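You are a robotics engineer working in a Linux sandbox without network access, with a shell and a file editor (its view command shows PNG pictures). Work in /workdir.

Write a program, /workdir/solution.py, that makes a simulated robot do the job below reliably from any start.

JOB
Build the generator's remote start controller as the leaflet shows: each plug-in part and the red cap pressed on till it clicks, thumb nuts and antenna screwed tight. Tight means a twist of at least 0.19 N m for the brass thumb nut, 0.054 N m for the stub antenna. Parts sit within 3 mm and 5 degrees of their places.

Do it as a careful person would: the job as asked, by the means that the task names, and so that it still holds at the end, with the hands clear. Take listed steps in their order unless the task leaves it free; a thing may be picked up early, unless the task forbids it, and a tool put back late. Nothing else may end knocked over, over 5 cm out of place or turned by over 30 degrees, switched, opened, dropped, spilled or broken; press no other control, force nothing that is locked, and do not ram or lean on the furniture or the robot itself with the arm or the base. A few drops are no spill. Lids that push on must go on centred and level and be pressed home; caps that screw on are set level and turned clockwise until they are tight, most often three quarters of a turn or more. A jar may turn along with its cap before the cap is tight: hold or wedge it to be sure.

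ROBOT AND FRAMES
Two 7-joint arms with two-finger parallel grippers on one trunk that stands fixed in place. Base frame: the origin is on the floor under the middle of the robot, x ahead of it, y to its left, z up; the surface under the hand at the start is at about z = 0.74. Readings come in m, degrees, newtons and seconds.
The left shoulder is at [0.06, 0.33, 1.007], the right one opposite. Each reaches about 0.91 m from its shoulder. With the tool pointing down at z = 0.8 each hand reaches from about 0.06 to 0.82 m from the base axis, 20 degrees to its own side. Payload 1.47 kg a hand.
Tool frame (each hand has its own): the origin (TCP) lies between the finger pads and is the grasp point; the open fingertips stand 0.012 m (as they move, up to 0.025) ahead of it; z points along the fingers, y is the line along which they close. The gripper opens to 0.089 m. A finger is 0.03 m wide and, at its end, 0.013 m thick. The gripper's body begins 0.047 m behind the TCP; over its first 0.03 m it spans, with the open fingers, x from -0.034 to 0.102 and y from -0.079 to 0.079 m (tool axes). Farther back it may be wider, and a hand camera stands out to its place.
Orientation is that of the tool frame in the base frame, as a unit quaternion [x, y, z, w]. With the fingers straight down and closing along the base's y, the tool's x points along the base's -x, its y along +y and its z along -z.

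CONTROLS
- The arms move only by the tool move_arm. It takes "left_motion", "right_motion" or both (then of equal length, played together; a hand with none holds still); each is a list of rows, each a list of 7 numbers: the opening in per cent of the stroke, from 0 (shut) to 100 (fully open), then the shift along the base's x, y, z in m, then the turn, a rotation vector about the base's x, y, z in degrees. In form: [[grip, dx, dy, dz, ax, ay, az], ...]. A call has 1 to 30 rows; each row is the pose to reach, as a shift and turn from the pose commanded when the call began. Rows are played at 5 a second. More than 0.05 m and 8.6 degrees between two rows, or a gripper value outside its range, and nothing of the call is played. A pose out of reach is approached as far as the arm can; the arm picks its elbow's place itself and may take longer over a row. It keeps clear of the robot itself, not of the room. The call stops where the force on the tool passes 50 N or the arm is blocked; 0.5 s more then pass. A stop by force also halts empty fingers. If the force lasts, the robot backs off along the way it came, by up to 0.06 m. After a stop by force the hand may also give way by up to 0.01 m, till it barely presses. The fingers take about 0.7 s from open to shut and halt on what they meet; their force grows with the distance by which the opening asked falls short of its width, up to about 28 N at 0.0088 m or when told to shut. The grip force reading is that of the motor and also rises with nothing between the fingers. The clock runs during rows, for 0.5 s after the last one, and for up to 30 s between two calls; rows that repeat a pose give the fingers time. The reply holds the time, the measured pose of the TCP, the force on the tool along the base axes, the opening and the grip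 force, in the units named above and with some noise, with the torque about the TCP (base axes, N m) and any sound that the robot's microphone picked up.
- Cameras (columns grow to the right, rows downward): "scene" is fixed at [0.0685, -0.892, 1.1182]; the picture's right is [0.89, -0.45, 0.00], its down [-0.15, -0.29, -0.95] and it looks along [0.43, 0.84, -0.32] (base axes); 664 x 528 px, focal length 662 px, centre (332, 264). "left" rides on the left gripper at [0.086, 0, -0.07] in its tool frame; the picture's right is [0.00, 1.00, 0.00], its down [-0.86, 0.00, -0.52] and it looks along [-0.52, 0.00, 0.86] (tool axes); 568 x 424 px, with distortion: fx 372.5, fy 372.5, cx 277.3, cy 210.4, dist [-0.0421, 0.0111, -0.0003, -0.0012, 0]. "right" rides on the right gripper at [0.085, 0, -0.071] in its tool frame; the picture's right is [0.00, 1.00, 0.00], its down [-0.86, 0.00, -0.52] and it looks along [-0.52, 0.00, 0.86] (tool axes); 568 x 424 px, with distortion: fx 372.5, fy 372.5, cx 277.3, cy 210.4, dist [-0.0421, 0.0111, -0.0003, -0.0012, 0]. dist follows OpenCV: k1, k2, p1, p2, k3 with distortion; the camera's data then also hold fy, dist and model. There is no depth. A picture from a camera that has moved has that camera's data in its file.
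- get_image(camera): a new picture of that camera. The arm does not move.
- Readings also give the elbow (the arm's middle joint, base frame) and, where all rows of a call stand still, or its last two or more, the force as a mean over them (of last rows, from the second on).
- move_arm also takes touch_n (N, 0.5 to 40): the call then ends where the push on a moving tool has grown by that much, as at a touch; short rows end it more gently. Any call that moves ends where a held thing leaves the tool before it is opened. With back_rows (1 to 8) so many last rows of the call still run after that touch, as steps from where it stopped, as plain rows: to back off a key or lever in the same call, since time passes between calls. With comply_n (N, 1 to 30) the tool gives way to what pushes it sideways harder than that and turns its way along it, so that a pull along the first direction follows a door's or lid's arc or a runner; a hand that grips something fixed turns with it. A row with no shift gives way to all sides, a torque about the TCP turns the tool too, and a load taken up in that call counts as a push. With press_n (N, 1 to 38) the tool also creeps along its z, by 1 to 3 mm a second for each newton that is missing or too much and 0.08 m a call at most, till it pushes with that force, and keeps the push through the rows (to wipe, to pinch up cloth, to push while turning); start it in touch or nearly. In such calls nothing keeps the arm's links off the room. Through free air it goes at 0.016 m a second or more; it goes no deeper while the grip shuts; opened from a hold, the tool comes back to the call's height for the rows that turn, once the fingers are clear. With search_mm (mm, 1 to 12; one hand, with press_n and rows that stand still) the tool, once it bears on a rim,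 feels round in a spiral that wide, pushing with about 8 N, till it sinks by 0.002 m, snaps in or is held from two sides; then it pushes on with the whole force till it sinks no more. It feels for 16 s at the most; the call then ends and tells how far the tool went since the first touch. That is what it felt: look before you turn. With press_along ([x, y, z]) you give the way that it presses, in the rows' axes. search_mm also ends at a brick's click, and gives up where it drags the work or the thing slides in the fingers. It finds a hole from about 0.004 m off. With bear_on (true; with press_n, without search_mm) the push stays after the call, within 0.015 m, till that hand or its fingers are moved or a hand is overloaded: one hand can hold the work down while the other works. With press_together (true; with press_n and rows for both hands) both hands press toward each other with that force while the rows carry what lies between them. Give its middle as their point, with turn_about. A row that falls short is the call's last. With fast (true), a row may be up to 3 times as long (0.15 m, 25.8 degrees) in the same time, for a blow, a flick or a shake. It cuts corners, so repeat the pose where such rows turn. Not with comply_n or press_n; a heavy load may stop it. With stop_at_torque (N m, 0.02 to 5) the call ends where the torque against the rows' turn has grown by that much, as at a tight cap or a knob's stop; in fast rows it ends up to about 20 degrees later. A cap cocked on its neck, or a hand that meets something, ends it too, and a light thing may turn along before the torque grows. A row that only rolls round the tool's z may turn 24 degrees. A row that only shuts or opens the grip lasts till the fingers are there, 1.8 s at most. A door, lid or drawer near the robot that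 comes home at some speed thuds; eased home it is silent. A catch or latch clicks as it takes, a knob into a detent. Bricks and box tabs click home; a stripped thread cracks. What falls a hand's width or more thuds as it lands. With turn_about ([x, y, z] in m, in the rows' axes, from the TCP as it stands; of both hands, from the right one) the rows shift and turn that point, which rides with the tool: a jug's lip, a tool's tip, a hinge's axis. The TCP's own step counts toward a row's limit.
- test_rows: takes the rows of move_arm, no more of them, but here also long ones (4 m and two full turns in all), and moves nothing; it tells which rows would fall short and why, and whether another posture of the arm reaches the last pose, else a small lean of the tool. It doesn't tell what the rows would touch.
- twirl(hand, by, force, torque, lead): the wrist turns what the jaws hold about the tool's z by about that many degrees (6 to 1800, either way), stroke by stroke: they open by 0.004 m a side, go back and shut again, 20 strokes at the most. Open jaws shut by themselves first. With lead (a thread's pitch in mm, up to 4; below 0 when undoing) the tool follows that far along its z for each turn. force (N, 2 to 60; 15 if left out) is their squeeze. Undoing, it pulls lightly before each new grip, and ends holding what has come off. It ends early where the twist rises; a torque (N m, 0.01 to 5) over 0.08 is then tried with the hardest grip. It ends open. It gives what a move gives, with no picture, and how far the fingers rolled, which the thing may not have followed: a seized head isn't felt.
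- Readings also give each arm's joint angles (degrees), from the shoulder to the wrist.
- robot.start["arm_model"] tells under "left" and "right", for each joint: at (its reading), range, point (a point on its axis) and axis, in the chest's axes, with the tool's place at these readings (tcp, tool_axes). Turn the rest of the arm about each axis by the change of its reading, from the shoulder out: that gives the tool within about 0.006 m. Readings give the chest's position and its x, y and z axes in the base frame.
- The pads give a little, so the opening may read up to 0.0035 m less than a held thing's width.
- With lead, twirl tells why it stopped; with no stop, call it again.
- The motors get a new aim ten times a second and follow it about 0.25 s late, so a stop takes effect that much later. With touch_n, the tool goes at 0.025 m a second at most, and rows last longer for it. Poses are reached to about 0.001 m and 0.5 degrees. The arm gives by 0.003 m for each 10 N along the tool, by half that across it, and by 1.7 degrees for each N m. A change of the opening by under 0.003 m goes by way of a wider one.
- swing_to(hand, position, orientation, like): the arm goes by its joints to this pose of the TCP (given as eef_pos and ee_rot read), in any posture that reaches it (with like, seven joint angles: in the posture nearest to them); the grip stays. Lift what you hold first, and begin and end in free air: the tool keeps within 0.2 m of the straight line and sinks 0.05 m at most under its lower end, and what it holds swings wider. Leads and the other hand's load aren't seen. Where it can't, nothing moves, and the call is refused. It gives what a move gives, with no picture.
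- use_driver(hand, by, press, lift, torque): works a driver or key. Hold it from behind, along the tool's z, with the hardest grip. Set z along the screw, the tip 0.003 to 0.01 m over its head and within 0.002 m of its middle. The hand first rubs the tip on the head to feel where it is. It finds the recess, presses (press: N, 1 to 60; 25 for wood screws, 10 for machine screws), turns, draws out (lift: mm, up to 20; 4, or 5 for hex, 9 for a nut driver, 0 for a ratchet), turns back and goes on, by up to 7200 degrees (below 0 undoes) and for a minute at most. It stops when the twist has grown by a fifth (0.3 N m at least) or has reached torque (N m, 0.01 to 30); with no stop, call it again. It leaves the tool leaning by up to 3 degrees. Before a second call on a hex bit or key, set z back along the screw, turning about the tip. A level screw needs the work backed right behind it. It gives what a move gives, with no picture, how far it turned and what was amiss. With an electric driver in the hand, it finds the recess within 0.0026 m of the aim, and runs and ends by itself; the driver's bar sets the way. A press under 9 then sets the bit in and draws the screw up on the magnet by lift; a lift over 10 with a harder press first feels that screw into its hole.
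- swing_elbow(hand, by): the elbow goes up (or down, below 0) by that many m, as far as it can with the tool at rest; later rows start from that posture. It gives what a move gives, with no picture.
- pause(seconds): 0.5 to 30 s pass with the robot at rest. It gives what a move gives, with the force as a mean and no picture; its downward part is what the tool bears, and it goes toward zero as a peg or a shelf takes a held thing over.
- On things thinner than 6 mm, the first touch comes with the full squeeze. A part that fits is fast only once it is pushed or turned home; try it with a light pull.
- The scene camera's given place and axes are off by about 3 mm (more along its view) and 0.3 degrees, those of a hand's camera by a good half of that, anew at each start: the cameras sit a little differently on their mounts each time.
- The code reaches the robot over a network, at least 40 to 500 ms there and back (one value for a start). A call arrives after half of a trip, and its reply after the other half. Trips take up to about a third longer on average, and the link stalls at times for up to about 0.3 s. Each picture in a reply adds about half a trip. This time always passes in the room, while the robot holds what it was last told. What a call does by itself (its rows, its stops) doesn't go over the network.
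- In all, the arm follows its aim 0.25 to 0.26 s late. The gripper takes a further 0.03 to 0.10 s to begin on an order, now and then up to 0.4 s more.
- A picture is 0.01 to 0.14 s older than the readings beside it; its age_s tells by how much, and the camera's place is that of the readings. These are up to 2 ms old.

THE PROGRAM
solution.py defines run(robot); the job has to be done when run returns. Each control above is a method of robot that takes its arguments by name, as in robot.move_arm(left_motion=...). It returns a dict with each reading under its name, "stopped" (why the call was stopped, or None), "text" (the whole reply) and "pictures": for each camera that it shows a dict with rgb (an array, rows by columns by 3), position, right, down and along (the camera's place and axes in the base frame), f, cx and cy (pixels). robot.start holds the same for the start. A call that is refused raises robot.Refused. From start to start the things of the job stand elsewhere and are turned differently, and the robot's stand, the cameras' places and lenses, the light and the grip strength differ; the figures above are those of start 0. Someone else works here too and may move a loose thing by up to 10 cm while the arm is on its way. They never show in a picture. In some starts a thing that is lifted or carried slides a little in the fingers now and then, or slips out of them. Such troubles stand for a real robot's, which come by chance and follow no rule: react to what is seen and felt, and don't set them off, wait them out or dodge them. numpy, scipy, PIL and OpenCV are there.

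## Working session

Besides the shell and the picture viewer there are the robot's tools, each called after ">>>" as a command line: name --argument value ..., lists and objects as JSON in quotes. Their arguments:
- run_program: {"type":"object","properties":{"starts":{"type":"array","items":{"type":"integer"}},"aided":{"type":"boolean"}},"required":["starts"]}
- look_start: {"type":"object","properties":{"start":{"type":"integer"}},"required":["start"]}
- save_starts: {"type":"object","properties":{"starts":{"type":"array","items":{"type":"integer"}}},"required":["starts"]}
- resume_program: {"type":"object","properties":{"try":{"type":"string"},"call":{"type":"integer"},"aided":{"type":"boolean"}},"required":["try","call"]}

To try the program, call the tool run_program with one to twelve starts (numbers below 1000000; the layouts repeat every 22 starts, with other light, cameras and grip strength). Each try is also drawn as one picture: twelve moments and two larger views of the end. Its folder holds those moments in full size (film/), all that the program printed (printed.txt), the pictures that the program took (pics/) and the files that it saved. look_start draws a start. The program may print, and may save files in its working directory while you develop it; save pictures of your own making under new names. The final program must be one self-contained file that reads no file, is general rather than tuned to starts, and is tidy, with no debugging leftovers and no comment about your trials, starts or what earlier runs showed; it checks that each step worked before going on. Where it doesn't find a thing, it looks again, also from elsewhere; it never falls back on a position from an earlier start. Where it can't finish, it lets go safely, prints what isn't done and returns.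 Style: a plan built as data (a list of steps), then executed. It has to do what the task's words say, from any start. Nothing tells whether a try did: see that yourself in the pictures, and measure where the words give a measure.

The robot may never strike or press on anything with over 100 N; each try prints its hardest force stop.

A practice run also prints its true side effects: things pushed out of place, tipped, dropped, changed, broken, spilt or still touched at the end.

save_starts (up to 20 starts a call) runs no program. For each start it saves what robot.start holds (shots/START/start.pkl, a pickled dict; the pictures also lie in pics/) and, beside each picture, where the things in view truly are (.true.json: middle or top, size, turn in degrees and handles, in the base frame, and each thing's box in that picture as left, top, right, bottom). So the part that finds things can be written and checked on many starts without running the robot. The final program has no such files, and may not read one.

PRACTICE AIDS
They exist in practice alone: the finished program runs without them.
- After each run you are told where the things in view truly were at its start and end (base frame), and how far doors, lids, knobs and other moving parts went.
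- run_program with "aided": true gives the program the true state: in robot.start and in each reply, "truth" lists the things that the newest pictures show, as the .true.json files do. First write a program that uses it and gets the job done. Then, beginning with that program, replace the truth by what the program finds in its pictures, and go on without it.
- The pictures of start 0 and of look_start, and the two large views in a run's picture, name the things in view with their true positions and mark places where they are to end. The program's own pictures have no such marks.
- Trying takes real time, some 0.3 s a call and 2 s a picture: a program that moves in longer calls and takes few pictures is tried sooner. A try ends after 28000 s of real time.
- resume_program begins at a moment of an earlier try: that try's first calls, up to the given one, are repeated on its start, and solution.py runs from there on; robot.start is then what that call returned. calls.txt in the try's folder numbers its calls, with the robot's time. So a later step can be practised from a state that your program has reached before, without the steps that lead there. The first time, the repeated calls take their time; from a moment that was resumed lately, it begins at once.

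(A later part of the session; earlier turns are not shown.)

```bash
cd /workdir; cat src/a_geom.py src/c_models.py; cat st.sh lg.sh; ls runs
```

```text
import collections
import functools
import itertools
import math
import re
from types import SimpleNamespace

import cv2
import numpy as np
from scipy import ndimage
from scipy.spatial import ConvexHull
from scipy.spatial.transform import Rotation

MM = 1e-3
X, Y, Z = np.eye(3)


# ---------------------------------------------------------------- poses

def unit(v):
    v = np.asarray(v, float)
    return v / np.maximum(np.linalg.norm(v, axis=-1, keepdims=True), 1e-12)


def rot(axis, degrees):
    return Rotation.from_rotvec(unit(axis) * math.radians(degrees)).as_matrix()


def pose(R=None, p=(0, 0, 0)):
    T = np.eye(4)
    if R is not None:
        T[:3, :3] = R
    T[:3, 3] = p
    return T


def shift(x=0.0, y=0.0, z=0.0):
    return pose(p=(x, y, z))


def turn(axis, degrees):
    return pose(rot(axis, degrees))


def inv(T):
    return np.linalg.inv(T)


def apply(T, points):
    """Points (n x 3, or one) under a pose or under a stack of poses."""
    points = np.asarray(points)
    if points.ndim == 1:
        return T[..., :3, :3] @ points + T[..., :3, 3]
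    return points @ np.swapaxes(T[..., :3, :3], -1, -2) + T[..., None, :3, 3]


def rotvec(R):
    return Rotation.from_matrix(R).as_rotvec()


def angle_between(A, B):
    """Degrees between the orientations of two poses."""
    cosine = (np.einsum('...ij,...ij->...', A[..., :3, :3], B[..., :3, :3]) - 1) / 2
    return np.degrees(np.arccos(np.clip(cosine, -1, 1)))


def distance(A, B):
    return np.linalg.norm(A[..., :3, 3] - B[..., :3, 3], axis=-1)


def tilt_of(T):
    """Degrees by which a pose's z leans from the vertical."""
    return np.degrees(np.arccos(np.clip(T[..., 2, 2], -1, 1)))


def yaw_of(T):
    return math.degrees(math.atan2(T[1, 0], T[0, 0]))


def nudge(T, step):
    """A pose shifted by step[:3] and turned about its own origin by step[3:] (outer axes)."""
    step = np.asarray(step, float)
    out = np.array(np.broadcast_to(T, step.shape[:-1] + (4, 4)))
    spin = Rotation.from_rotvec(step[..., 3:].reshape(-1, 3)).as_matrix()
    out[..., :3, :3] = spin.reshape(step.shape[:-1] + (3, 3)) @ out[..., :3, :3]
    out[..., :3, 3] += step[..., :3]
    return out


def step_between(A, B):
    return np.r_[B[:3, 3] - A[:3, 3], rotvec(B[:3, :3] @ A[:3, :3].T)]


def align(a, b):
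    """The smallest rotation that takes direction a to direction b."""
    a, b = unit(a), unit(b)
    axis = np.cross(a, b)
    if np.linalg.norm(axis) < 1e-8:
        axis = np.cross(a, X if abs(a[0]) < 0.9 else Y)
    return rot(axis, math.degrees(math.acos(np.clip(a @ b, -1, 1))))


def heading(degrees):
    return np.array([math.cos(math.radians(degrees)), math.sin(math.radians(degrees)), 0.0])


# ---------------------------------------------------------------- the things of the job
# Each has x to the right and y away from the robot when it is in its place. A part's
# origin is the middle of the face that it rests on there.

SIDES = (-1, 1)
CORNERS = list(itertools.product(SIDES, SIDES))
PLATE_TOP, POST_TOP, SOCKET_TOP, BOARD_TOP, COVER_TOP, EAR_TOP, TRAY_TOP = 18, 28, 16.2, 2.2, 70, 3.5, 20
BOARD_STUD, EAR_STUD = 87, 148
RELAY_X, RELAY_Y, FRONT_Y = (-66, -22, 22, 66), 46, -48
FUSE_X = {'yellow': -58, 'green': -33, 'red': 33, 'blue': 58}
BLOCK_X, BLOCK_POLES = {'green': -66, 'orange': -24}, {'green': 4, 'orange': 3}
MODULE_X = {'blue': 21, 'red': 66}
CAP_STEM, ANTENNA_STUD = (-75, -45), (80, 50)
TRAY_SLOTS = (-78, -26, 26, 78)


def base_shape():
    solids = [box('wood', 349, 199.4, 0, 12), box('grey', 230.3, 170.3, 12, PLATE_TOP), patch('yellow', 100.4, 12, 12, 0, -93.6),
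              disc('metal', 4.8, POST_TOP, 35.4, -93, 62)]
    for a in SIDES:
        solids += [box('grey', 47.2, 31.2, 12, PLATE_TOP, a * 138.3), disc('metal', 4.8, PLATE_TOP, 35.2, a * EAR_STUD),
                   disc('grey', 12, PLATE_TOP, POST_TOP, a * BOARD_STUD), disc('metal', 5, POST_TOP, 43.1, a * BOARD_STUD),
                   patch('hole', 1.8, 147.8, PLATE_TOP + 0.3, a * 110.45), patch('hole', 207.6, 1.8, PLATE_TOP + 0.3, 0, a * 80.45)]
    for a, b in CORNERS:
        solids += [disc('grey', 12, PLATE_TOP, POST_TOP, a * 93, b * 62), spot('metal', 5.8, PLATE_TOP, a * 40, b * 55)]
    return Shape(solids, 9)


def board_shape():
    top = SOCKET_TOP
    solids = [box('pcb', 199.8, 139.3, 0, BOARD_TOP), box('metal', 24, 26, BOARD_TOP, 30)]
    solids += [spot('any', 8, BOARD_TOP, x, y) for x, y in ((-BOARD_STUD, 0), (BOARD_STUD, 0), (-93, 62))]
    for x in RELAY_X:
        solids += [box('cream', 27.5, 29.8, BOARD_TOP, top, x, RELAY_Y)]
        solids += [patch('hole', 5.6, 2.2, top, x + a * 5.6, RELAY_Y + b * 7) for a, b in CORNERS]
    for colour, x in FUSE_X.items():
        solids += [box('black', 13.2, 31, BOARD_TOP, top, x)]
        for b in SIDES:
            solids += [box(colour, 13.2, 1.7, BOARD_TOP, top, x, b * 16.35), patch('hole', 2.3, 9, top, x, b * 8)]
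    for colour, x in BLOCK_X.items():
        width = 7.6 * BLOCK_POLES[colour]
        solids += [box(colour, width + 7.7, 17.8, BOARD_TOP, top, x, FRONT_Y), patch('hole', width - 3, 9.2, top, x, FRONT_Y)]
    for x in MODULE_X.values():
        solids += [box('black', 39.7, 27.7, BOARD_TOP, top, x, FRONT_Y),
                   patch('hole', 25.7, 2.9, top, x, FRONT_Y + 8), patch('hole', 15.6, 2.9, top, x, FRONT_Y - 8)]
    return Shape(solids, 6)


def cover_shape():
    top = COVER_TOP
    solids = [box('clear', 228, 168, 0, top), box('grey', 68.3, 16.1, top, 89.3),
              disc('yellow', 42, top, 74.9, *CAP_STEM), disc('black', 7.7, 74.9, 84.4, *CAP_STEM),
              disc('brass', 13, top, 72.8, *ANTENNA_STUD), disc('brass', 5, 72.8, 81.1, *ANTENNA_STUD)]
    for a in SIDES:
        solids += [box('grey', 228, 2, 0, 6, 0, a * 83), box('grey', 2, 164, 0, 6, a * 113),
                   box('grey', 47.8, 30, 0, EAR_TOP, a * 137.9), spot('hole', 8, EAR_TOP, a * EAR_STUD)]
    return Shape(solids, 6)


def tray_shape():
    solids = [box('wood', 220, 220, 2, TRAY_TOP)]
    for x in TRAY_SLOTS:
        solids += [patch('slot', 17.3, 16.9, TRAY_TOP, x, 75), patch('slot', 2.7, 25.8, TRAY_TOP, x)]
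    for x, width, depth in ((-80, 28.1, 9.3), (-28, 20.3, 9.3), (23, 25.6, 19.1), (80, 25.6, 19.1)):
        solids += [patch('slot', width, depth, TRAY_TOP, x, -75)]
    return Shape(solids, 10)


def peg_board_shape():
    pegs = [(x, -30) for x in (-84, -28, 28, 84)] + [(-50, 30), (50, 30)]
    return Shape([box('wood', 220, 120, 1, 18)] + [disc('wood', 4.5, 18, 26, *p) for p in pegs], 10)


def leaflet_shape():
    return Shape([box('paper', 424, 210, 0, 264, 0, 105, top=(424, 4, 0, 160))], 24)


def relay_shape():
    return Shape([box('black', 21, 27.3, 3.3, 31.9), box('cream', 21.8, 28, 0, 3.3), patch('black', 19, 25, -0.05),
                  patch('print', 16, 14, 31.9)] + [box('metal', 4.6, 1, -8, 0, a * 5.5, b * 7) for a, b in CORNERS], 4)


def fuse_shape(colour):
    return Shape([box(colour, 6.6, 28.5, 0, 18.2), box(colour, 8.6, 29.1, 18.2, 21.6)]
                 + [box('metal', 0.8, 8, -11.1, 0, 0, b * 8) for b in SIDES], 3.5)


def block_shape(colour):
    poles = BLOCK_POLES[colour]
    solids = [box(colour, 7.6 * poles - 0.4, 14.7, 0, 17.8), box(colour, 7.6 * poles - 4.6, 7.3, -8, 0)]
    for x in 7.6 * (np.arange(poles) - (poles - 1) / 2):
        solids += [disc('metal', 4.8, 17.8, 18.7, x, 2.1, top=3.8), box('hole', 4.8, 0.05, 5, 12, x, -7.375)]
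    return Shape(solids, 3.5)


def module_shape(colour):
    on_top = {'blue': [box('metal', 18.4, 17.8, 9.7, 13.6, -5.2)],
              'red': [box('black', 12, 16, 9.7, 13.6, -8), disc('cream', 9.8, 9.7, 13.5, 9)]}
    return Shape([box('black', 30, 22.8, 0, 7.9), box(colour, 35.9, 26, 7.9, 9.7), box('metal', 24, 1.2, -7.3, 0, 0, 8),
                  box('metal', 14, 1.2, -7.3, 0, 0, -8)] + on_top[colour], 3.5)


def nut_shape():
    return Shape([disc('brass', 13.6, 0, 4.7), disc('brass', 24.6, 4.7, 13.4), disc('brass', 24.6, 13.4, 14.4, top=23.4),
                  spot('hole', 6.5, 14.4), spot('hole', 6.5, -0.05)], 3.5)


def cap_shape():
    return Shape([disc('red', 20, 0, 12), disc('red', 37.6, 12, 19.6), disc('red', 37.6, 19.6, 24.2, top=18), spot('hole', 8, -0.05)], 4.5)


def antenna_shape():
    return Shape([disc('black', 14, 0, 22), disc('black', 14, 22, 27.5, top=9.7), disc('black', 9.7, 27.5, 85, top=8.2)], 4)


def fingertip(gap):
    """How far the fingertips stand ahead of the TCP at an opening."""
    return (math.sqrt(55 ** 2 - (gap / MM / 2 - 8.9) ** 2) - 30) * MM


@functools.cache
def fingers_shape(gap_mm):
    tip, solids = fingertip(gap_mm * MM) / MM, []
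    for b in SIDES:
        y = gap_mm / 2
        solids += [box('black', 31, 7, tip - 38, tip, 0, b * (y + 3.5)), box('black', 15, 6, tip - 38, tip - 3, 0, b * (y + 10))]
    return Shape(solids, 4)


def knuckles(gap_mm):
    tip, y = fingertip(gap_mm * MM) / MM, gap_mm / 2
    return [box('black', 30, 32, tip - 70, tip - 33, 0, b * (y + 16), top=(30, 15, 0, b * (y + 7.5))) for b in SIDES]


@functools.cache
def palm_shape(gap_mm):
    """The gripper behind its fingers, with the camera and the wrist."""
    solids = [box('grey', 76, 96, -155, -45, top=(65, 104, -1.5, 0)), disc('grey', 78, -270, -155), box('black', 16, 176, -86, -40),
              box('black', 26, 38, -120, -80, -44), box('black', 38, 28, -97, -64, 93), box('black', 40, 12, -120, -88, 55)]
    return Shape(solids + knuckles(gap_mm), 11)


@functools.cache
def palm_outline(gap_mm):
    """Points on the front of the gripper's body, about 10 mm apart."""
    points = palm_shape(10 * math.ceil(gap_mm / 10)).outside
    points = points[points[:, 2] > -0.13]
    return points[np.unique(np.round(points / (14 * MM)), axis=0, return_index=True)[1]]


@functools.cache
def gripper_outline(gap_mm):
    return np.vstack([fingers_shape(gap_mm).outside[::4], palm_shape(10 * math.ceil(gap_mm / 10)).outside[::2]])
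#!/bin/bash
# st.sh RUN STEP [width]: short log of a step
awk -v k=$2 '/^=== STEP/{on=($3==k)} on' runs/$1/log.txt | grep -vE "^[0-9]+ pic" | sed -E "s/'stop_at_torque'/sat/; s/; the commanded pose is now the measured one//; s/'press_along': \[0, 0, -1\], //; s/move_ /mv /; s/'//g; s/, / /g; s/stopped in row ([0-9]+) \((left|right) hand\)/STOP\1/; s/the (left|right) tool went since the first touch/went/; s/it sank and bears again or is held from two sides/sank/; s/-?0\.0 /0 /g; s/the torque grew by the amount asked/TORQ/; s/fingers rolled/rolled/; s/stopped: the twist at the wrist rose to the torque asked for/ROSE/; s/brass thumb //" | cut -c1-${3:-170}
#!/bin/bash
# lg.sh RUN FROM TO : short log lines
awk -v a=$2 -v b=$3 '$1 ~ /^[0-9]+$/ {n=$1} n>=a && n<=b' runs/$1/log.txt | grep -vE "^[0-9]+ pic" | sed -E "s/'stop_at_torque'/sat/; s/; the commanded pose is now the measured one//; s/'press_along': \[0, 0, -1\], //; s/move_ /mv /; s/'//g; s/, / /g; s/stopped in row ([0-9]+) \((left|right) hand\)/STOP\1/; s/the (left|right) tool went since the first touch/went/; s/it sank and bears again or is held from two sides/sank/; s/-?0\.0 /0 /g" | cut -c1-${4:-215}
003_start0
004_start0
004_start1
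004_start17
004_start3
005_start0
005_start16
005_start17
005_start19
005_start20
005_start21
006_start22
006_start44
006_start66
006_start88
007_start44
007_start66
008_start0
008_start17
009_start0
009_start1
009_start10
009_start17
009_start2
009_start3
009_start4
009_start5
009_start6
009_start7
009_start8
009_start9
010_start11
010_start12
010_start13
010_start14
010_start15
010_start16
010_start18
010_start19
010_start20
010_start21
011_start13
011_start15
011_start3
011_start7
012_start3
013_start3
014_start3
015_start3
016_start3
017_start3
018_start3
019_start20
019_start4
019_start5
019_start7
020_start110
020_start111
020_start112
020_start113
020_start114
020_start115
020_start116
021_start132
021_start133
021_start134
021_start135
021_start136
021_start137
022_start138
022_start139
022_start140
022_start141
022_start142
022_start2211
023_start0
024_start0
```

```bash
cd /workdir; ./st.sh 022_start140 1 200 | head -70; echo; ./st.sh 022_start140 19 200 | head -60
```

```text
=== STEP 1 nut cpu 185
145 swing r 323.0  p [363.6 -30.9 835.3] F [-0.1 -0.3 0.0] T [-0.02 -0.01 0.01] g 27.2 0.0
146 mv r 323.7 {n: 1 to: [31 0 0 0 0 0 0.0]} p [363.8 -30.9 835.3] F [0.3 0 -0.1] T [-0.03 0.02 0.01] g 27.2 0.2
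148 swing r 329.6  p [388.4 -46.0 834.9] F [0.6 0.2 1.3] T [0 -0.02 -0.02] g 27.2 0.2
149 mv r 330.4 {n: 1 to: [31 0 0 0 0 0 0.0]} p [388.7 -46.2 834.9] F [-0.2 -0.7 -0.2] T [0.01 -0.02 -0.02] g 27.2 0.0
INSPECT nut at [383.0 -25.0 749.0] tilt 15.3 moved 1.7 support 0.54 cpu 4 
TAKE nut left tilt 15 0 firm 1.42 slack 0.006 width 0.025 goal [495.41 36.68 777.2] 0
151 mv l 336.4 {n: 1 to: [42 0 0 0 0 0 0.0]} p [300.1 450.3 1040.3] F [-0.3 -0.7 -1.1] T [0.02 0.01 -0.01] g 36.4 0.2
152 swing r 338.9  p [300.4 -450.8 1039.6] F [-1.0 -0.1 -0.8] T [0.05 0.04 0.02] g 27.2 0.0
153 swing l 342.4  p [366.9 -23.4 815.4] F [0 -0.1 -0.1] T [0.04 -0.06 -0.01] g 36.4 0.1
THERE False 516 2.0 0.14 
RECOVER the nut is not where it was
155 mv l 344.1 {n: 3 to: [42 0 0 45.0 0 0 0.0]} p [366.2 -23.9 860.1] F [-0.2 -0.2 0.4] T [0.01 -0.03 0.02] g 36.4 0.1
156 swing l 346.9  p [300.1 451.0 1039.7] F [0.2 -0.2 0.0] T [0.01 0 0.0] g 36.4 0.0
157 swing r 352.4  p [340.8 -24.9 944.1] F [1.1 -0.5 0.4] T [0.01 0.01 -0.01] g 27.2 0.0
158 mv r 353.2 {n: 1 to: [31 0 0 0 0 0 0.0]} p [341.0 -25.1 944.3] F [0.4 -0.6 -0.2] T [0.02 0.01 0.04] g 27.2 0.1
160 swing r 360.1  p [368.9 -66.1 944.2] F [0.3 -0.2 0.7] T [0.02 0 0.03] g 27.2 0.1
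161 mv r 360.8 {n: 1 to: [31 0 0 0 0 0 0.0]} p [369.0 -66.0 944.2] F [0.2 -0.7 -1.1] T [-0.01 0 0.02] g 27.2 0.0
163 swing r 369.1  p [457.6 -430.6 854.5] F [-0.6 0.5 -0.1] T [0 -0.02 -0.01] g 27.2 0.0
164 mv r 369.8 {n: 1 to: [31 0 0 0 0 0 0.0]} p [457.7 -430.6 854.6] F [-0.2 -1.4 0.5] T [0.03 0 -0.01] g 27.2 0.1
166 swing r 375.8  p [457.1 -459.9 853.9] F [-0.1 -0.4 0.2] T [0.04 0.03 -0.03] g 27.2 0.0
167 mv r 376.5 {n: 1 to: [31 0 0 0 0 0 0.0]} p [457.1 -459.8 853.9] F [0 0.3 -0.1] T [0.04 0.01 0.01] g 27.2 0.0
INSPECT nut at [472.0 -445.0 768.0] tilt 5.8 moved 0.7 support 0.57 cpu 5 
TAKE nut right tilt 6 0 firm 1.62 slack 0.006 width 0.025 goal [495.41 36.68 777.2] 0
169 mv r 382.6 {n: 1 to: [42 0 0 0 0 0 0.0]} p [457.1 -459.7 853.9] F [0.8 0.7 0.1] T [0.02 0 -0.01] g 37.2 0.1
170 swing r 385.2  p [474.4 -446.2 832.4] F [-0.2 -0.7 0.3] T [0 0.03 0.0] g 37.2 0.1
THERE True 516 2.3 0.62 
172 mv r 386.8 {n: 2 to: [42 -0.4 -0.2 -25.0 0 0.1 -0.2]} p [472.7 -445.8 807.8] F [0.3 0 1.1] T [0.02 0.06 0.0] g 37.2 0.2
173 mv r 387.5 {n: 1 to: [42 0.7 -0.3 -0.7 -0.1 -0.1 0.3]} p [473.4 -447.2 806.2] F [0 0.3 0.0] T [-0.01 0.02 0.02] g 37.2 0.1
174 mv r 388.4 {n: 1 to: [42 0 1.1 0.9 -0.1 -0.2 -0.1]} p [474.5 -445.9 807.8] F [0.1 0.2 0.0] T [0 0.03 0.01] g 37.2 0.1
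175 mv r 389.8 {touch_n: 5 n: 4 to: [42 -1.1 -0.2 -19.2 0.1 0.3 -0.2]} p [473.8 -445.3 787.8] F [-0.3 0.4 -0.6] T [-0.01 -0.01 -0.04] g 37.2 0.1
176 mv r 390.8 {n: 1 to: [0 0 0 0 0 0 0.0]} p [473.5 -446.2 787.5] F [1.0 0 0.3] T [0.04 0.03 -0.03] g 24.8 28.0
177 mv r 393.2 {touch_n: 15 n: 2 to: [0 0 0 45.0 0 0 0.0]} p [472.2 -445.0 833.1] F [-0.7 -0.3 0.0] T [-0.01 -0.02 -0.01] g 24.8 27.7
178 swing r 395.2  p [497.0 41.2 866.5] F [-1.2 0.3 -1.4] T [-0.01 0 0.02] g 24.8 28.1
179 mv r 396.1 {n: 1 to: [0 -0.6 -0.9 -29.3 -0.2 0 0.0]} p [495.5 39.0 837.5] F [0.5 0.5 -0.5] T [0.04 0.02 -0.02] g 24.8 27.5
180 mv r 397.1 {n: 2 to: [0 0.9 1.3 -12.3 -0.2 0 0.0]} p [496.4 40.7 825.8] F [0 -0.3 -0.2] T [0 -0.05 -0.03] g 24.8 28.0
HOLD [0 0.1 0 0 -1.2 0.0] 510 1.2 0.51 
182 mv r 399.2 {n: 1 to: [0 0.1 -0.7 -9.5 1.4 -0.3 0.1]} p [496.7 40.4 817.0] F [0.4 0.3 -0.7] T [-0.01 -0.01 0.02] g 24.8 28.0
183 mv r 400.1 {n: 1 to: [0 -0.5 -0.4 -0.7 0.1 0.1 0.1]} p [496.1 39.9 815.3] F [-0.1 0.4 -0.6] T [-0.05 -0.04 0.0] g 24.8 27.7
184 mv r 400.8 {n: 1 to: [0 0.1 0.1 1.0 -0.1 -0.2 -0.2]} p [496.4 39.6 816.2] F [0.6 0.5 -0.8] T [-0.02 -0.01 -0.06] g 24.8 27.7
185 mv r 402.1 {touch_n: 3.5 n: 8 to: [0 -0.2 0.4 -22.9 -0.1 -0.2 -0.2]} p [496.1 39.4 811.4] F [-1.2 0 0.9] T [0.02 0.02 0.02] g 24.8 28.2 STOP4: TOUCH; 
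HEIGHT 15.1 off [-0.2 -0.5]
186 mv r 406.7 {press_n: 8 search_mm: 4 n: 2 to: [0 0 0 0 0 0 0.0]} p [495.4 39.9 803.5] F [-0.6 -0.2 0.1] T [0.02 -0.04 0.01] g 24.3 28.2 went: [-0.0018 0.0002 -0.0078] STOP2: sank
HEIGHT 7.2 off [-0.6  0.1]
RELEASE nut [494.84 36.78 777.4 -0.04 -0.76 74.68]
187 mv r 408.0 {n: 1 to: [33 0 0 0 0 0 0.0]} p [495.5 40 803.6] F [0.1 0.2 0.5] T [0.01 0 0.0] g 29.7 0.1
188 mv r 409.1 {n: 3 to: [33 0 0 45.0 0 0 0.0]} p [496.4 40.5 849.0] F [-0.2 0.2 0.0] T [0.02 0 -0.02] g 29.7 0.1
RISE 7.0 1 522 1.7 0.56 
ROLL 102 23
190 mv r 410.6 {n: 1 to: [33 0 0 0 0 0 0.0]} p [496.2 40.8 849.0] F [-0.1 -0.5 -0.1] T [0.01 0.05 0.03] g 29.7 0.0
191 swing r 412.2  p [496.1 36.6 845.5] F [1.5 0.1 0.6] T [0.02 0.05 0.0] g 29.7 0.0
192 mv r 413.1 {n: 2 to: [33 -0.7 0.1 -25.0 0 -0.2 0.0]} p [494.8 36.5 819.9] F [1.0 -0.6 0.0] T [0.01 0 -0.02] g 29.7 0.1
193 mv r 413.9 {n: 1 to: [33 0.6 0.2 0.6 0 -0.2 0.3]} p [495.6 37.0 820.7] F [0.3 -0.2 0.0] T [-0.01 0.02 0.0] g 29.7 0.0
194 mv r 414.7 {n: 1 to: [33 -0.2 -0.3 -0.2 0.1 0.3 -0.3]} p [496.0 36.7 819.6] F [0.2 -0.3 -0.9] T [0.01 -0.02 -0.01] g 29.7 0.1
195 mv r 416.1 {touch_n: 5 n: 4 to: [33 -0.6 0 -19.5 0 -0.2 0.3]} p [495.1 35.9 800.1] F [-0.1 0.1 0.8] T [0.02 0.01 0.01] g 29.7 0.0
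196 mv r 416.8 {n: 1 to: [32 0 0 0 0 0 0.0]} p [495.1 36.5 800.8] F [-0.5 1.8 0.4] T [0.05 0.01 0.03] g 29.7 0.1
197 mv r 417.6 {n: 1 to: [32 0.3 0.2 -0.7 -0.2 0 -0.3]} p [495.4 36.2 799.6] F [-0.4 0.5 0.1] T [0.04 -0.01 0.02] g 29.7 0.1
198 twirl r 422.2 {by: 19 force: 15 torque: 0.27} p [494.8 36.3 800.3] F [0.5 -0.2 0.6] T [0.02 0.02 0.01] g 37.7 0.1 rolled: 19.0 strokes: 1
TWIST False
199 mv r 423.4 {n: 3 to: [32 0.1 0.4 -0.2 0 0.2 19.0]} p [495.3 36.7 799.2] F [-0.6 -0.1 0.2] T [0.03 0.02 0.01] g 28.6 0.1
200 mv r 435.4 {sat: 0.1 n: 30 to: [32 0 0 0 0 0 0.0]} p [494.7 36.5 800.1] F [1.0 1.1 -0.5] T [0.01 -0.02 -0.02] g 28.4 0.1
201 mv r 436.1 {n: 1 to: [32 0.2 0.2 0 -0.2 0.1 0.0]} p [495.9 36.6 800.5] F [0 0 -0.7] T [0.05 0.02 0.04] g 28.4 0.1
202 mv r 447.7 {sat: 0.1 n: 30 to: [32 0 0 0 0 0 0.0]} p [495.2 37.4 800.9] F [0.3 -0.3 -0.4] T [-0.06 -0.01 -0.05] g 28.7 0.1
203 mv r 448.5 {n: 1 to: [32 -0.3 -0.7 -0.8 0.2 0 -0.1]} p [495.1 36.2 799.2] F [0.6 0 0.3] T [0.02 -0.01 -0.02] g 28.7 0.0
204 mv r 459.1 {sat: 0.1 n: 30 to: [32 0 0 0 0 0 0.0]} p [494.5 36.6 799.3] F [-0.6 0.2 -0.2] T [0 -0.01 0.03] g 28.4 0.0
205 mv r 459.8 {n: 1 to: [32 0.4 0.1 0.8 0.1 -0.1 0.1]} p [495.2 36.3 800.2] F [-0.1 -0.3 -0.9] T [0.04 0 0.02] g 28.4 0.1
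206 mv r 471.2 {sat: 0.1 n: 30 to: [32 0 0 0 0 0 0.0]} p [496.1 36.7 800.3] F [-0.6 0 -1.2] T [0.01 -0.02 -0.02] g 28.6 0.0
207 mv r 472.0 {n: 1 to: [32 -1.2 0 -0.2 -0.2 -0.1 -0.2]} p [494.7 36.9 799.7] F [-0.2 0.7 0.2] T [0.01 -0.01 0.0] g 28.6 0.0
208 mv r 482.6 {sat: 0.1 n: 30 to: [32 0 0 0 0 0 0.0]} p [493.4 36.9 800.1] F [-0.5 -0.6 -0.2] T [0 0.01 0.01] g 28.2 0.1
209 mv r 483.4 {n: 1 to: [32 1.5 -0.2 0 0.1 0.1 -0.1]} p [495.5 35.8 800.1] F [0.6 0.8 -0.5] T [-0.03 -0.01 0.02] g 28.2 0.1

=== STEP 19 stub antenna cpu 776
1831 swing l 4314.2  p [675.3 354.6 911.3] F [-0.4 0.3 0.4] T [0 0.03 0.0] g 32.1 0.4
1832 mv l 4315.0 {n: 1 to: [36 0 0 0 0 0 0.0]} p [676.2 354.7 911.2] F [-1.7 0.9 -0.5] T [-0.01 -0.01 -0.05] g 32.1 0.7
1834 swing l 4321.1  p [708.0 389.1 911.0] F [-0.6 0.6 0.2] T [0.02 0.01 0.01] g 32.1 0.3
1835 mv l 4321.9 {n: 1 to: [36 0 0 0 0 0 0.0]} p [708.0 388.3 910.7] F [1.0 -0.7 0.0] T [0 0 0.0] g 32.1 0.5
INSPECT stub antenna at [705.0 361.0 800.0] tilt 0 moved 10.4 support 0.49 cpu 3 TRUTH d [-0.1 -0.4 0.5] tilt 0/0 yaw 10/-87
TAKE stub antenna left tilt 0 0 firm 1.69 slack 0.006 width 0.01 goal [544.32 -130.96 830.8] 0
1837 mv l 4327.2 {n: 1 to: [25 0 0 0 0 0 0.0]} p [708.0 388.3 910.8] F [0 1.0 0.9] T [0.01 0 0.03] g 32.1 24.7
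1838 swing l 4330.4  p [704.9 361.1 905.7] F [-0.2 1.1 0.6] T [-0.03 -0.01 0.01] g 34.3 20.6
1839 mv l 4331.3 {n: 1 to: [25 0 -0.5 -29.8 0.1 -0.2 -0.1]} p [705.0 360.2 874.5] F [0.7 -0.8 0.8] T [-0.02 0.03 0.01] g 32.9 21.2
THERE True 586 2.8 0.31 TRUTH d [-0.1 -0.4 0.5] tilt 0/0 yaw 10/-87
1841 mv l 4333.6 {touch_n: 6 n: 3 to: [25 0.9 1.1 -40 0.2 0.5 -0.1]} p [705.9 360.5 859.9] F [0.2 0.5 1.3] T [0 -0.01 0.02] g 32.9 20.2 STOP2: TOUCH; 
1842 mv l 4334.8 {touch_n: 5 n: 10 to: [25 -1.0 0.1 -45.5 -0.2 0.4 -0.2]} p [706.4 360.2 860.1] F [-0.3 -0.7 1.3] T [-0.01 -0.01 -0.01] g 32.9 20.5 STOP3: TOUCH; 
RECOVER the fingers met something on their way down to the stub antenna
1843 mv l 4336.4 {n: 3 to: [25 0 0 45.0 0 0 0.0]} p [705.2 361.0 905.2] F [-0.3 -0.1 0.5] T [0.03 -0.03 -0.01] g 27.7 11.0
1844 swing l 4340.7  p [675.6 376.5 902.7] F [-0.9 0.3 0.3] T [0 0 -0.01] g 27.3 10.9
1845 mv l 4341.5 {n: 1 to: [25 0 0 0 0 0 0.0]} p [675.8 376.4 902.8] F [-0.3 -0.2 0.3] T [0 0 0.01] g 27.3 11.6
1847 swing l 4347.5  p [689.0 332.2 902.6] F [-0.7 0.1 -0.1] T [0 -0.03 0.0] g 27.3 10.5
1848 mv l 4348.3 {n: 1 to: [25 0 0 0 0 0 0.0]} p [689.0 332.2 902.7] F [-0.2 0.4 0.6] T [0.02 -0.01 0.01] g 27.3 11.0
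INSPECT stub antenna at [705.0 361.0 800.0] tilt 0 moved 0.2 support 0.48 cpu 3 TRUTH d [-0.3 -0.5 0.5] tilt 0/0 yaw -0/-87
TAKE stub antenna left tilt 0 0 firm 1.69 slack 0.006 width 0.01 goal [544.32 -130.96 830.8] 0
1850 swing l 4354.4  p [704.7 360.3 905.4] F [-0.4 -1.2 0.4] T [0 -0.01 -0.03] g 27.3 10.7
1851 mv l 4355.9 {n: 1 to: [25 0 0.2 -29.5 -0.1 -0.2 0.0]} p [705.0 359.9 877.8] F [-1.0 0.8 -0.1] T [0.01 -0.01 0.03] g 27.3 10.9
THERE True 586 3.1 0.35 TRUTH d [-0.3 -0.5 0.5] tilt 0/0 yaw -0/-87
1853 mv l 4358.2 {touch_n: 6 n: 3 to: [25 0.9 1.3 -42.8 0 0.3 0.1]} p [705.8 361.4 862.8] F [0 -0.7 1.0] T [0.02 0 0.01] g 27.3 10.7 STOP2: TOUCH; 
1854 mv l 4359.3 {touch_n: 5 n: 10 to: [25 -1.1 -0.9 -48.4 -0.1 0 0.0]} p [705.1 361.2 862.8] F [-0.3 -0.9 0.5] T [-0.01 0 -0.03] g 26.9 11.2 STOP3: TOUCH; 
RECOVER the fingers met something on their way down to the stub antenna
1855 mv l 4360.5 {n: 3 to: [25 0 0 45.0 0 0 0.0]} p [705.4 361.4 908.0] F [-0.3 0.6 0.3] T [-0.01 0.02 -0.01] g 27.2 10.6
1856 swing l 4365.6  p [676.3 376.5 902.6] F [0.8 -0.2 0.6] T [0 0.02 -0.01] g 26.6 10.6
1857 mv l 4366.4 {n: 1 to: [25 0 0 0 0 0 0.0]} p [676.3 376.4 902.7] F [0 0.8 -0.3] T [0.01 0 0.0] g 26.6 10.3
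1859 swing l 4372.4  p [689.3 331.8 902.9] F [-0.4 0 -0.6] T [0.04 0 -0.01] g 26.6 10.2
1860 mv l 4373.1 {n: 1 to: [25 0 0 0 0 0 0.0]} p [689.3 331.9 902.8] F [0.1 -0.4 0.6] T [-0.01 0.01 -0.01] g 26.6 10.3
INSPECT stub antenna at [704.0 361.0 800.0] tilt 0 moved 0.7 support 0.47 cpu 3 TRUTH d [-1.0 -0.4 0.5] tilt 0/0 yaw 11/-87
TAKE stub antenna left tilt 0 0 firm 1.69 slack 0.006 width 0.01 goal [544.32 -130.96 830.8] 0
1862 swing l 4379.6  p [704.0 360.2 906.3] F [-0.6 0.8 0.5] T [0.02 0 0.0] g 26.6 10.0
1863 mv l 4380.5 {n: 1 to: [25 0 0.4 -30.4 0 0 -0.0]} p [705.4 360.5 876.4] F [-0.2 0.1 0.8] T [-0.03 0.04 -0.01] g 26.6 10.0
THERE True 586 3.1 0.23 TRUTH d [-1.0 -0.4 0.5] tilt 0/0 yaw 11/-87
1865 mv l 4382.5 {touch_n: 6 n: 2 to: [25 0.8 1.5 -39.6 0 0 0.1]} p [705.4 361.5 863.4] F [-0.3 -0.3 1.0] T [0.01 0.01 0.01] g 27.1 10 STOP2: TOUCH; 
1866 mv l 4383.6 {touch_n: 5 n: 10 to: [25 -1.4 -0.9 -49.0 0.1 0.3 0.1]} p [705.2 361.2 863.4] F [-1.8 0.3 -0.4] T [-0.07 0 -0.04] g 27.1 10.9 STOP3: TOUCH; 
RECOVER the fingers met something on their way down to the stub antenna
1867 mv l 4384.8 {n: 3 to: [25 0 0 45.0 0 0 0.0]} p [703.1 361.1 908.2] F [-0.3 -1.2 0.9] T [-0.02 -0.05 -0.02] g 27.1 10.5
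1868 swing l 4389.0  p [675.5 376.2 902.9] F [0.7 0.1 0.5] T [0.01 -0.03 0.02] g 27.1 9.6
1869 mv l 4389.8 {n: 1 to: [25 0 0 0 0 0 0.0]} p [675.4 376.2 902.7] F [-0.9 -0.3 0.6] T [0 0.01 0.01] g 27.1 9.9
1871 swing l 4395.8  p [688.7 331.3 902.7] F [0.6 -0.1 0.4] T [0 0.01 -0.02] g 27.1 10.3
1872 mv l 4396.5 {n: 1 to: [25 0 0 0 0 0 0.0]} p [688.6 331.4 902.7] F [-0.2 -0.5 0.3] T [0.01 -0.04 0.01] g 27.1 10.4
INSPECT stub antenna at [705.0 361.0 800.0] tilt 0 moved 1.2 support 0.36 cpu 4 TRUTH d [0 0.2 0.5] tilt 0/0 yaw 1/-87
TAKE stub antenna left tilt 0 0 firm 1.69 slack 0.006 width 0.01 goal [544.32 -130.96 830.8] 0
1874 swing l 4404.0  p [705.0 361.6 906.3] F [-0.2 0.4 0.2] T [-0.01 -0.01 0.04] g 27.1 9.9
1875 mv l 4405.6 {n: 1 to: [25 0 -0.4 -30.4 -0.1 0.1 -0.2]} p [706.5 359.3 876.1] F [0.3 0.1 -0.6] T [-0.01 0 -0.01] g 27.1 10.1
THERE False 586 2.8 0.1 TRUTH d [0 0.2 0.5] tilt 0/0 yaw 1/-87
RECOVER the stub antenna is not where it was
1877 mv l 4407.2 {n: 3 to: [25 0 0 45.0 0 0 0.0]} p [706.1 360.9 920.6] F [0.6 1.0 -0.7] T [-0.02 0.03 0.0] g 27.1 10.2
1878 swing l 4411.6  p [664.0 351.2 945.0] F [0.2 -0.5 -0.2] T [0.01 0.03 -0.02] g 27.1 10.2
1879 mv l 4412.4 {n: 1 to: [25 0 0 0 0 0 0.0]} p [663.9 351.1 945.0] F [-0.8 0.4 -0.6] T [0 0 0.05] g 27.1 10.0
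1881 swing l 4419.0  p [691.0 401.7 944.9] F [-0.2 -0.3 0.8] T [0 0.02 0.04] g 27.1 10.3
1882 mv l 4419.8 {n: 1 to: [25 0 0 0 0 0 0.0]} p [690.8 401.9 944.5] F [0.1 0.6 -0.9] T [0.01 -0.02 0.01] g 27.1 10.4
1884 swing l 4430.5  p [675.2 376.7 903.3] F [0.2 -0.5 -0.2] T [0.03 0.04 0.02] g 27.1 9.9
1885 mv l 4431.2 {n: 1 to: [25 0 0 0 0 0 0.0]} p [675.3 376.6 903.2] F [0.5 0.1 -0.5] T [-0.01 -0.02 -0.02] g 27.1 10.1
1887 swing l 4437.3  p [688.8 332.1 902.7] F [0 -0.1 0.5] T [-0.04 -0.03 -0.01] g 27.1 10.0
1888 mv l 4438.1 {n: 1 to: [25 0 0 0 0 0 0.0]} p [688.8 332.1 902.6] F [0.2 -0.9 0.1] T [0.04 -0.01 0.0] g 27.1 10.7
```

```bash
cd /workdir; ./st.sh 022_start138 1 200 | head -50; echo; ./st.sh 022_start138 19 200 | head -60; grep -h "SAVED\|GAVE" runs/022_start138/log.txt | tr '\n' ' '
```

```text
=== STEP 1 nut cpu 161
145 swing r 350.6  p [299.5 -450.2 1039.8] F [-0.6 -0.4 1.1] T [0.01 -0.02 0.0] g 31.0 0.2
146 swing l 356.7  p [668.2 108.2 833.5] F [-0.3 -0.9 -0.5] T [0 0.03 -0.01] g 31.6 0.0
147 mv l 357.6 {n: 1 to: [36 0 0 0 0 0 0.0]} p [667.8 107.8 833.3] F [0.7 -0.2 0.1] T [0.02 0.01 0.02] g 31.6 0.1
149 swing l 360.8  p [679.7 81.7 833.6] F [0.4 -0.7 0.3] T [0.02 -0.02 0.06] g 31.6 0.0
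150 mv l 361.7 {n: 1 to: [36 0 0 0 0 0 0.0]} p [679.4 81.6 833.5] F [-0.5 -1.5 -0.8] T [-0.01 0.01 0.0] g 31.6 0.1
INSPECT nut at [687.0 101.0 747.0] tilt 6.7 moved 1.0 support 0.57 cpu 4 TRUTH d [0.2 -0.1 0.5] tilt 7/0 yaw -55/104
TAKE nut left tilt 7 0 firm 1.52 slack 0.006 width 0.025 goal [543.92 -12.9 777.2] 0
152 mv l 366.8 {n: 1 to: [42 0 0 0 0 0 0.0]} p [679.5 81.6 833.5] F [-0.3 -0.3 -0.7] T [0 -0.03 -0.01] g 36.5 0.2
153 swing l 371.9  p [683.2 89.8 813.3] F [0.8 -0.7 0.0] T [0 -0.02 0.03] g 36.5 0.0
THERE True 472 1.2 0.46 TRUTH d [0.2 -0.1 0.5] tilt 7/0 yaw -55/104
155 mv l 373.6 {n: 2 to: [42 -0.3 1.0 -25.2 0 -0.1 0.2]} p [682.9 90.6 788.4] F [-0.2 -0.2 -0.4] T [-0.04 0 0.0] g 36.5 0.0
156 mv l 374.5 {n: 1 to: [42 0.1 -0.6 -0.3 0 0 0.1]} p [683.6 90 787.0] F [-0.9 -0.4 0.1] T [-0.03 0.02 -0.03] g 36.5 0.1
157 mv l 375.4 {n: 1 to: [42 -0.6 0 1.1 0 0.1 -0.4]} p [682.8 90.1 789.2] F [-0.3 -0.2 -0.5] T [-0.03 0.02 0.02] g 36.5 0.0
158 mv l 376.9 {touch_n: 5 n: 4 to: [42 1.6 -0.3 -18.7 0 0 0.1]} p [683.4 90.3 769.9] F [0.3 0.1 0.6] T [0.01 0.01 0.0] g 36.5 0.1
159 mv l 378.0 {n: 1 to: [0 0 0 0 0 0 0.0]} p [683.4 90.4 770.1] F [-1.2 0 0.8] T [0.01 0.02 -0.02] g 25.1 28.1
160 mv l 380.6 {touch_n: 15 n: 2 to: [0 0 0 45.0 0 0 0.0]} p [682.6 89.5 815.3] F [0.5 0 0.1] T [-0.02 -0.05 -0.04] g 25.1 28.4
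161 swing l 384.6  p [541.7 -4.8 842.2] F [-0.6 -0.5 0.5] T [0 0.01 0.02] g 25.1 28.6
162 mv l 385.7 {n: 2 to: [0 -0.1 0.4 -12.2 0 0.3 -0.1]} p [540.8 -4.5 829.9] F [-1.3 0.2 0.0] T [-0.02 0 -0.02] g 25.1 27.9
HOLD [-0.4 -0.6 0 0.7 -6.9 0.0] 520 2.7 0.5 TRUTH d [-0.2 0.9 -0.7] tilt 7/5 yaw -74/-60
164 mv l 388.2 {n: 2 to: [0 0.4 2.1 -1.2 -7.1 -1.6 -0.1]} p [541.1 -2.1 828.5] F [-0.8 0.3 -0.2] T [-0.01 0.01 0.0] g 25.1 27.9
HOLD [0 -0.1 0 0.2 0 0.1] 520 2.8 0.52 TRUTH d [0.1 1.1 -0.6] tilt 1/3 yaw -75/-61
166 mv l 390.2 {n: 1 to: [0 -0.1 0 -9.0 -0.1 0.6 0.3]} p [540.9 -2.9 818.6] F [0.4 -0.4 -1.0] T [0.02 0.02 0.01] g 25.1 28.1
167 mv l 391.1 {n: 1 to: [0 -0.3 0.7 1.2 0.1 -0.1 -0.2]} p [542.1 -1.6 820.0] F [-0.7 0.4 -0.9] T [-0.01 -0.03 0.01] g 25.1 27.7
168 mv l 392.0 {n: 1 to: [0 -1.5 -0.6 -0.2 0.1 -0.1 0.3]} p [539.1 -1.6 819.5] F [-0.6 -0.3 -1.0] T [0.01 0.03 0.0] g 25.1 28.6
169 mv l 393.6 {touch_n: 3.5 n: 8 to: [0 1.5 -0.6 -22.7 0.1 -0.3 -0.2]} p [540 -1.7 813.4] F [0 0.7 0.0] T [-0.01 0.03 -0.03] g 25.1 27.7 STOP4: TOUCH; 
HEIGHT 13.6 off [-0.6  0.4]
170 mv l 398.9 {press_n: 8 search_mm: 4 n: 2 to: [0 0 0 0 0 0 0.0]} p [542.2 -0.8 805.6] F [-0.6 -0.7 0.4] T [-0.01 0.02 -0.04] g 24.4 27.7 went: [0.0012 0.0015 -0.0077] STOP2: sank
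HEIGHT 5.9 off [1.7 1. ]
RELEASE nut [545.63 -11.9 776.12 -0.48 -0.57 -74.59]
171 mv l 400.1 {n: 1 to: [33 0 0 0 0 0 0.0]} p [542.1 -0.8 805.6] F [0.3 -1.0 0.3] T [-0.03 -0.02 -0.02] g 29.9 0.0
172 mv l 401.4 {n: 3 to: [33 0 0 45.0 0 0 0.0]} p [542.1 0.2 850.2] F [-0.2 -0.1 -0.3] T [0.02 0.02 0.0] g 29.9 0.0
RISE 6.0 1 527 2.6 0.26 TRUTH d [-1.1 0.1 -0.6] tilt 0/0 yaw -75/-60
ROLL -77 23
174 mv l 403.4 {n: 1 to: [33 0 0 0 0 0 0.0]} p [541.9 -0.3 850.0] F [0.1 0.4 0.1] T [-0.02 0 -0.03] g 29.9 0.1
175 swing l 404.6  p [544.3 -12.9 845.2] F [0.7 0.3 0.6] T [0 0 0.03] g 29.9 0.1
176 mv l 405.7 {n: 2 to: [33 -0.4 0 -25.7 0 -0.2 -0.0]} p [543.1 -12.4 818.3] F [-0.4 -0.5 0.7] T [0.01 0 -0.01] g 29.9 0.1
177 mv l 406.6 {n: 1 to: [33 0.8 -0.5 1.2 0 -0.2 -0.0]} p [544.1 -13.2 820.1] F [0.8 0.1 -0.7] T [0.01 0.01 -0.01] g 29.9 0.1
178 mv l 408.3 {touch_n: 5 n: 5 to: [33 -0.2 0.3 -20 0 -0.2 -0.0]} p [543.3 -12.8 801.1] F [-0.5 -0.3 0.4] T [-0.05 -0.03 0.0] g 29.9 0.0
179 mv l 409.8 {n: 1 to: [33 0 0 0 0 0 0.0]} p [543.4 -12.9 801.5] F [0.3 0.4 -0.1] T [0.04 0 0.0] g 29.0 0.0
180 mv l 410.7 {n: 1 to: [33 0.5 0 -1.4 -0.1 0.4 -0.0]} p [545.3 -12.5 800.2] F [0.8 -0.6 0.4] T [-0.03 0.06 0.04] g 29.0 0.1
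181 twirl l 415.9 {by: 19 force: 15 torque: 0.27} p [545.2 -12.2 799.7] F [0.3 0.2 0.0] T [0 0 0.0] g 37.6 0.1 rolled: 19.0 strokes: 1
TWIST False
182 mv l 417.3 {n: 3 to: [33 -0.1 -0.8 0.4 0.2 0.1 19.2]} p [546.3 -12.5 800.3] F [0.5 -0.8 0.6] T [-0.02 -0.01 0.01] g 28.3 0.1
183 mv l 428.4 {sat: 0.1 n: 30 to: [33 0 0 0 0 0 0.0]} p [545.0 -12.9 798.7] F [-0.9 -0.8 0.0] T [0.03 0.03 0.04] g 28.3 0.1
184 mv l 429.3 {n: 1 to: [33 0.1 -0.1 1.4 -0.2 -0.3 -0.3]} p [544.6 -13.4 800.8] F [-0.3 -0.1 -0.2] T [0.02 0.02 0.02] g 28.3 0.0
185 mv l 438.5 {sat: 0.1 n: 30 to: [33 0 0 0 0 0 0.0]} p [545.0 -13.7 801.3] F [0.5 -0.9 -0.6] T [0.02 -0.01 0.03] g 29.1 0.1
186 mv l 439.4 {n: 1 to: [33 0.1 0.7 -1.2 0 0.2 -0.2]} p [545.1 -12.3 800.4] F [-0.3 0 0.1] T [-0.03 0 -0.01] g 29.1 0.0
187 mv l 450.7 {sat: 0.1 n: 30 to: [33 0 0 0 0 0 0.0]} p [545.6 -11.9 801.0] F [-0.8 -0.6 0.1] T [0.01 0.02 0.0] g 28.6 0.1
188 mv l 451.6 {n: 1 to: [33 -0.5 -1.1 -0.9 0.1 0.1 0.1]} p [544.7 -13.3 800.1] F [0.5 0.4 -1.0] T [0 0.02 0.0] g 28.6 0.0

SAVED s-1 call 71 SAVED s0 call 144 SAVED s1 call 221 SAVED s2 call 312 GAVE UP there is no clear way SAVED s4 call 388 GAVE UP there is no clear way SAVED s6 call 450 SAVED s7 call 475 SAVED s8 call 500 SAVED s9 call 548 SAVED s10 call 573 SAVED s11 call 602 SAVED s12 call 629 SAVED s13 call 657 SAVED s14 call 728 SAVED s15 call 759 GAVE UP the brass thumb nut did not get tight GAVE UP the brass thumb nut did not come free 
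```

```bash
cd /workdir; ./st.sh 022_start140 1 200 | grep -E "twirl|TORQ|TWIST|RISE|RECOV" | head -24; echo; ./st.sh 022_start138 1 200 | grep -E "twirl|TORQ|TWIST|RISE|RECOV" | head; echo;  for r in 022_start139 022_start142 021_start132; do ./st.sh $r 19 190 | grep -E "twirl|TORQ|TWIST|RISE|RECOV|HEIGHT|ROLL"| head -14; echo; done
```

```text
RECOVER the nut is not where it was
RISE 7.0 1 522 1.7 0.56 
198 twirl r 422.2 {by: 19 force: 15 torque: 0.27} p [494.8 36.3 800.3] F [0.5 -0.2 0.6] T [0.02 0.02 0.01] g 37.7 0.1 rolled: 19.0 strokes: 1
TWIST False
234 mv r 625.0 {sat: 0.1 n: 30 to: [32 0 0 0 0 0 0.0]} p [495.0 36.8 800.0] F [-1.6 1.5 0.3] T [0.05 -0.03 -0.01] g 24.9 12.9 STOP18: TORQ
237 twirl r 638.9 {by: 19 force: 15 torque: 0.27} p [494.9 37.2 799.9] F [1.0 0.5 0.1] T [0.01 0.04 -0.01] g 37.8 0.1 rolled: 2.0 strokes: 2 ROSE
TWIST True
RISE 0.5 1 522 1.5 0.64 

RISE 6.0 1 527 2.6 0.26 TRUTH d [-1.1 0.1 -0.6] tilt 0/0 yaw -75/-60
181 twirl l 415.9 {by: 19 force: 15 torque: 0.27} p [545.2 -12.2 799.7] F [0.3 0.2 0.0] T [0 0 0.0] g 37.6 0.1 rolled: 19.0 strokes: 1
TWIST False
215 mv l 615.9 {sat: 0.1 n: 30 to: [33 0 0 0 0 0 0.0]} p [545.0 -12.1 800.1] F [-0.7 2.2 0.4] T [0.03 -0.01 -0.01] g 24.5 12.1 STOP28: TORQ
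218 twirl l 631.2 {by: 19 force: 15 torque: 0.27} p [544.7 -12.9 800.2] F [0 -0.6 0.3] T [-0.05 0.01 0.0] g 37.9 0 rolled: 2.0 strokes: 2 ROSE
TWIST True
RISE 0.5 1 519 2.7 0.27 TRUTH d [-1.1 0.1 -0.1] tilt 0/0 yaw -75/-84

HEIGHT 2.1 off [1.1 0.3]
HEIGHT 2.1 off [1.1 0.3]
1254 twirl l 3434.9 {by: 720 force: 15 torque: 0.085 lead: 0.7} p [596.0 -79.8 887.9] F [0.1 -0.1 0.4] T [0.01 0 -0.01] g 15.8 0 stops so far: 1 the hardest at 50 N rolled: 720 strokes: 6
RISE None 1 510 1.2 0.14 TRUTH d [-1.5 -0.6 -0.7] tilt 0/0 yaw 120/-141
RISE 0 2 1280 3.5 0.49 TRUTH d [-1.5 -0.6 -0.7] tilt 0/0 yaw 120/-141
ROLL 53 138
1272 twirl l 3490.5 {by: 1500 force: 15 torque: 0.085 lead: 0.7} p [595.6 -79.6 910.4] F [0.5 0.1 0.2] T [-0.02 0.03 0.02] g 14.9 0 stops so far: 1 the hardest at 50 N rolled: 350 strokes: 4
1275 twirl l 3508.1 {by: 1500 force: 15 torque: 0.085 lead: 0.7} p [595.1 -80.9 910.6] F [0.4 -0.2 0.3] T [0.01 0.01 0.02] g 14.9 0 stops so far: 1 the hardest at 50 N rolled: 2.0 strokes: 2
TWIST True
RISE -1.0 1 559 3.2 0.46 TRUTH d [-1.5 -0.6 -1.7] tilt 0/0 yaw 120/-132
RECOVER None

HEIGHT 5.9 off [ 0.7 -0. ]
HEIGHT 5.9 off [ 0.7 -0. ]
967 twirl l 2376.9 {by: 720 force: 15 torque: 0.085 lead: 0.7} p [545.5 -80.8 893.9] F [0.5 -0.2 0.0] T [-0.01 0 -0.04] g 16.4 0 rolled: 720 strokes: 6
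RISE None 1 510 1.1 0.22 TRUTH d [-0.4 0.3 -1.7] tilt 0/0 yaw 120/-123
RISE 0.5 2 1215 3.5 0.39 TRUTH d [-0.4 0.3 -1.2] tilt 0/0 yaw 120/-123
ROLL 51 138
986 twirl l 2437.7 {by: 1500 force: 15 torque: 0.085 lead: 0.7} p [544.8 -79.9 909.8] F [-0.5 0.3 -0.1] T [-0.01 -0.01 -0.01] g 14.9 0.1 rolled: 505.0 strokes: 5 ROSE
989 twirl l 2452.9 {by: 1500 force: 15 torque: 0.085 lead: 0.7} p [544.2 -80.7 910.7] F [-1.2 -1.0 0.5] T [0.01 0 -0.04] g 14.9 0.1 rolled: 2.0 strokes: 2 ROSE
TWIST True
RISE 0 1 559 3.0 0.41 TRUTH d [-0.4 0.3 -0.7] tilt 0/0 yaw 120/75
RECOVER None
```

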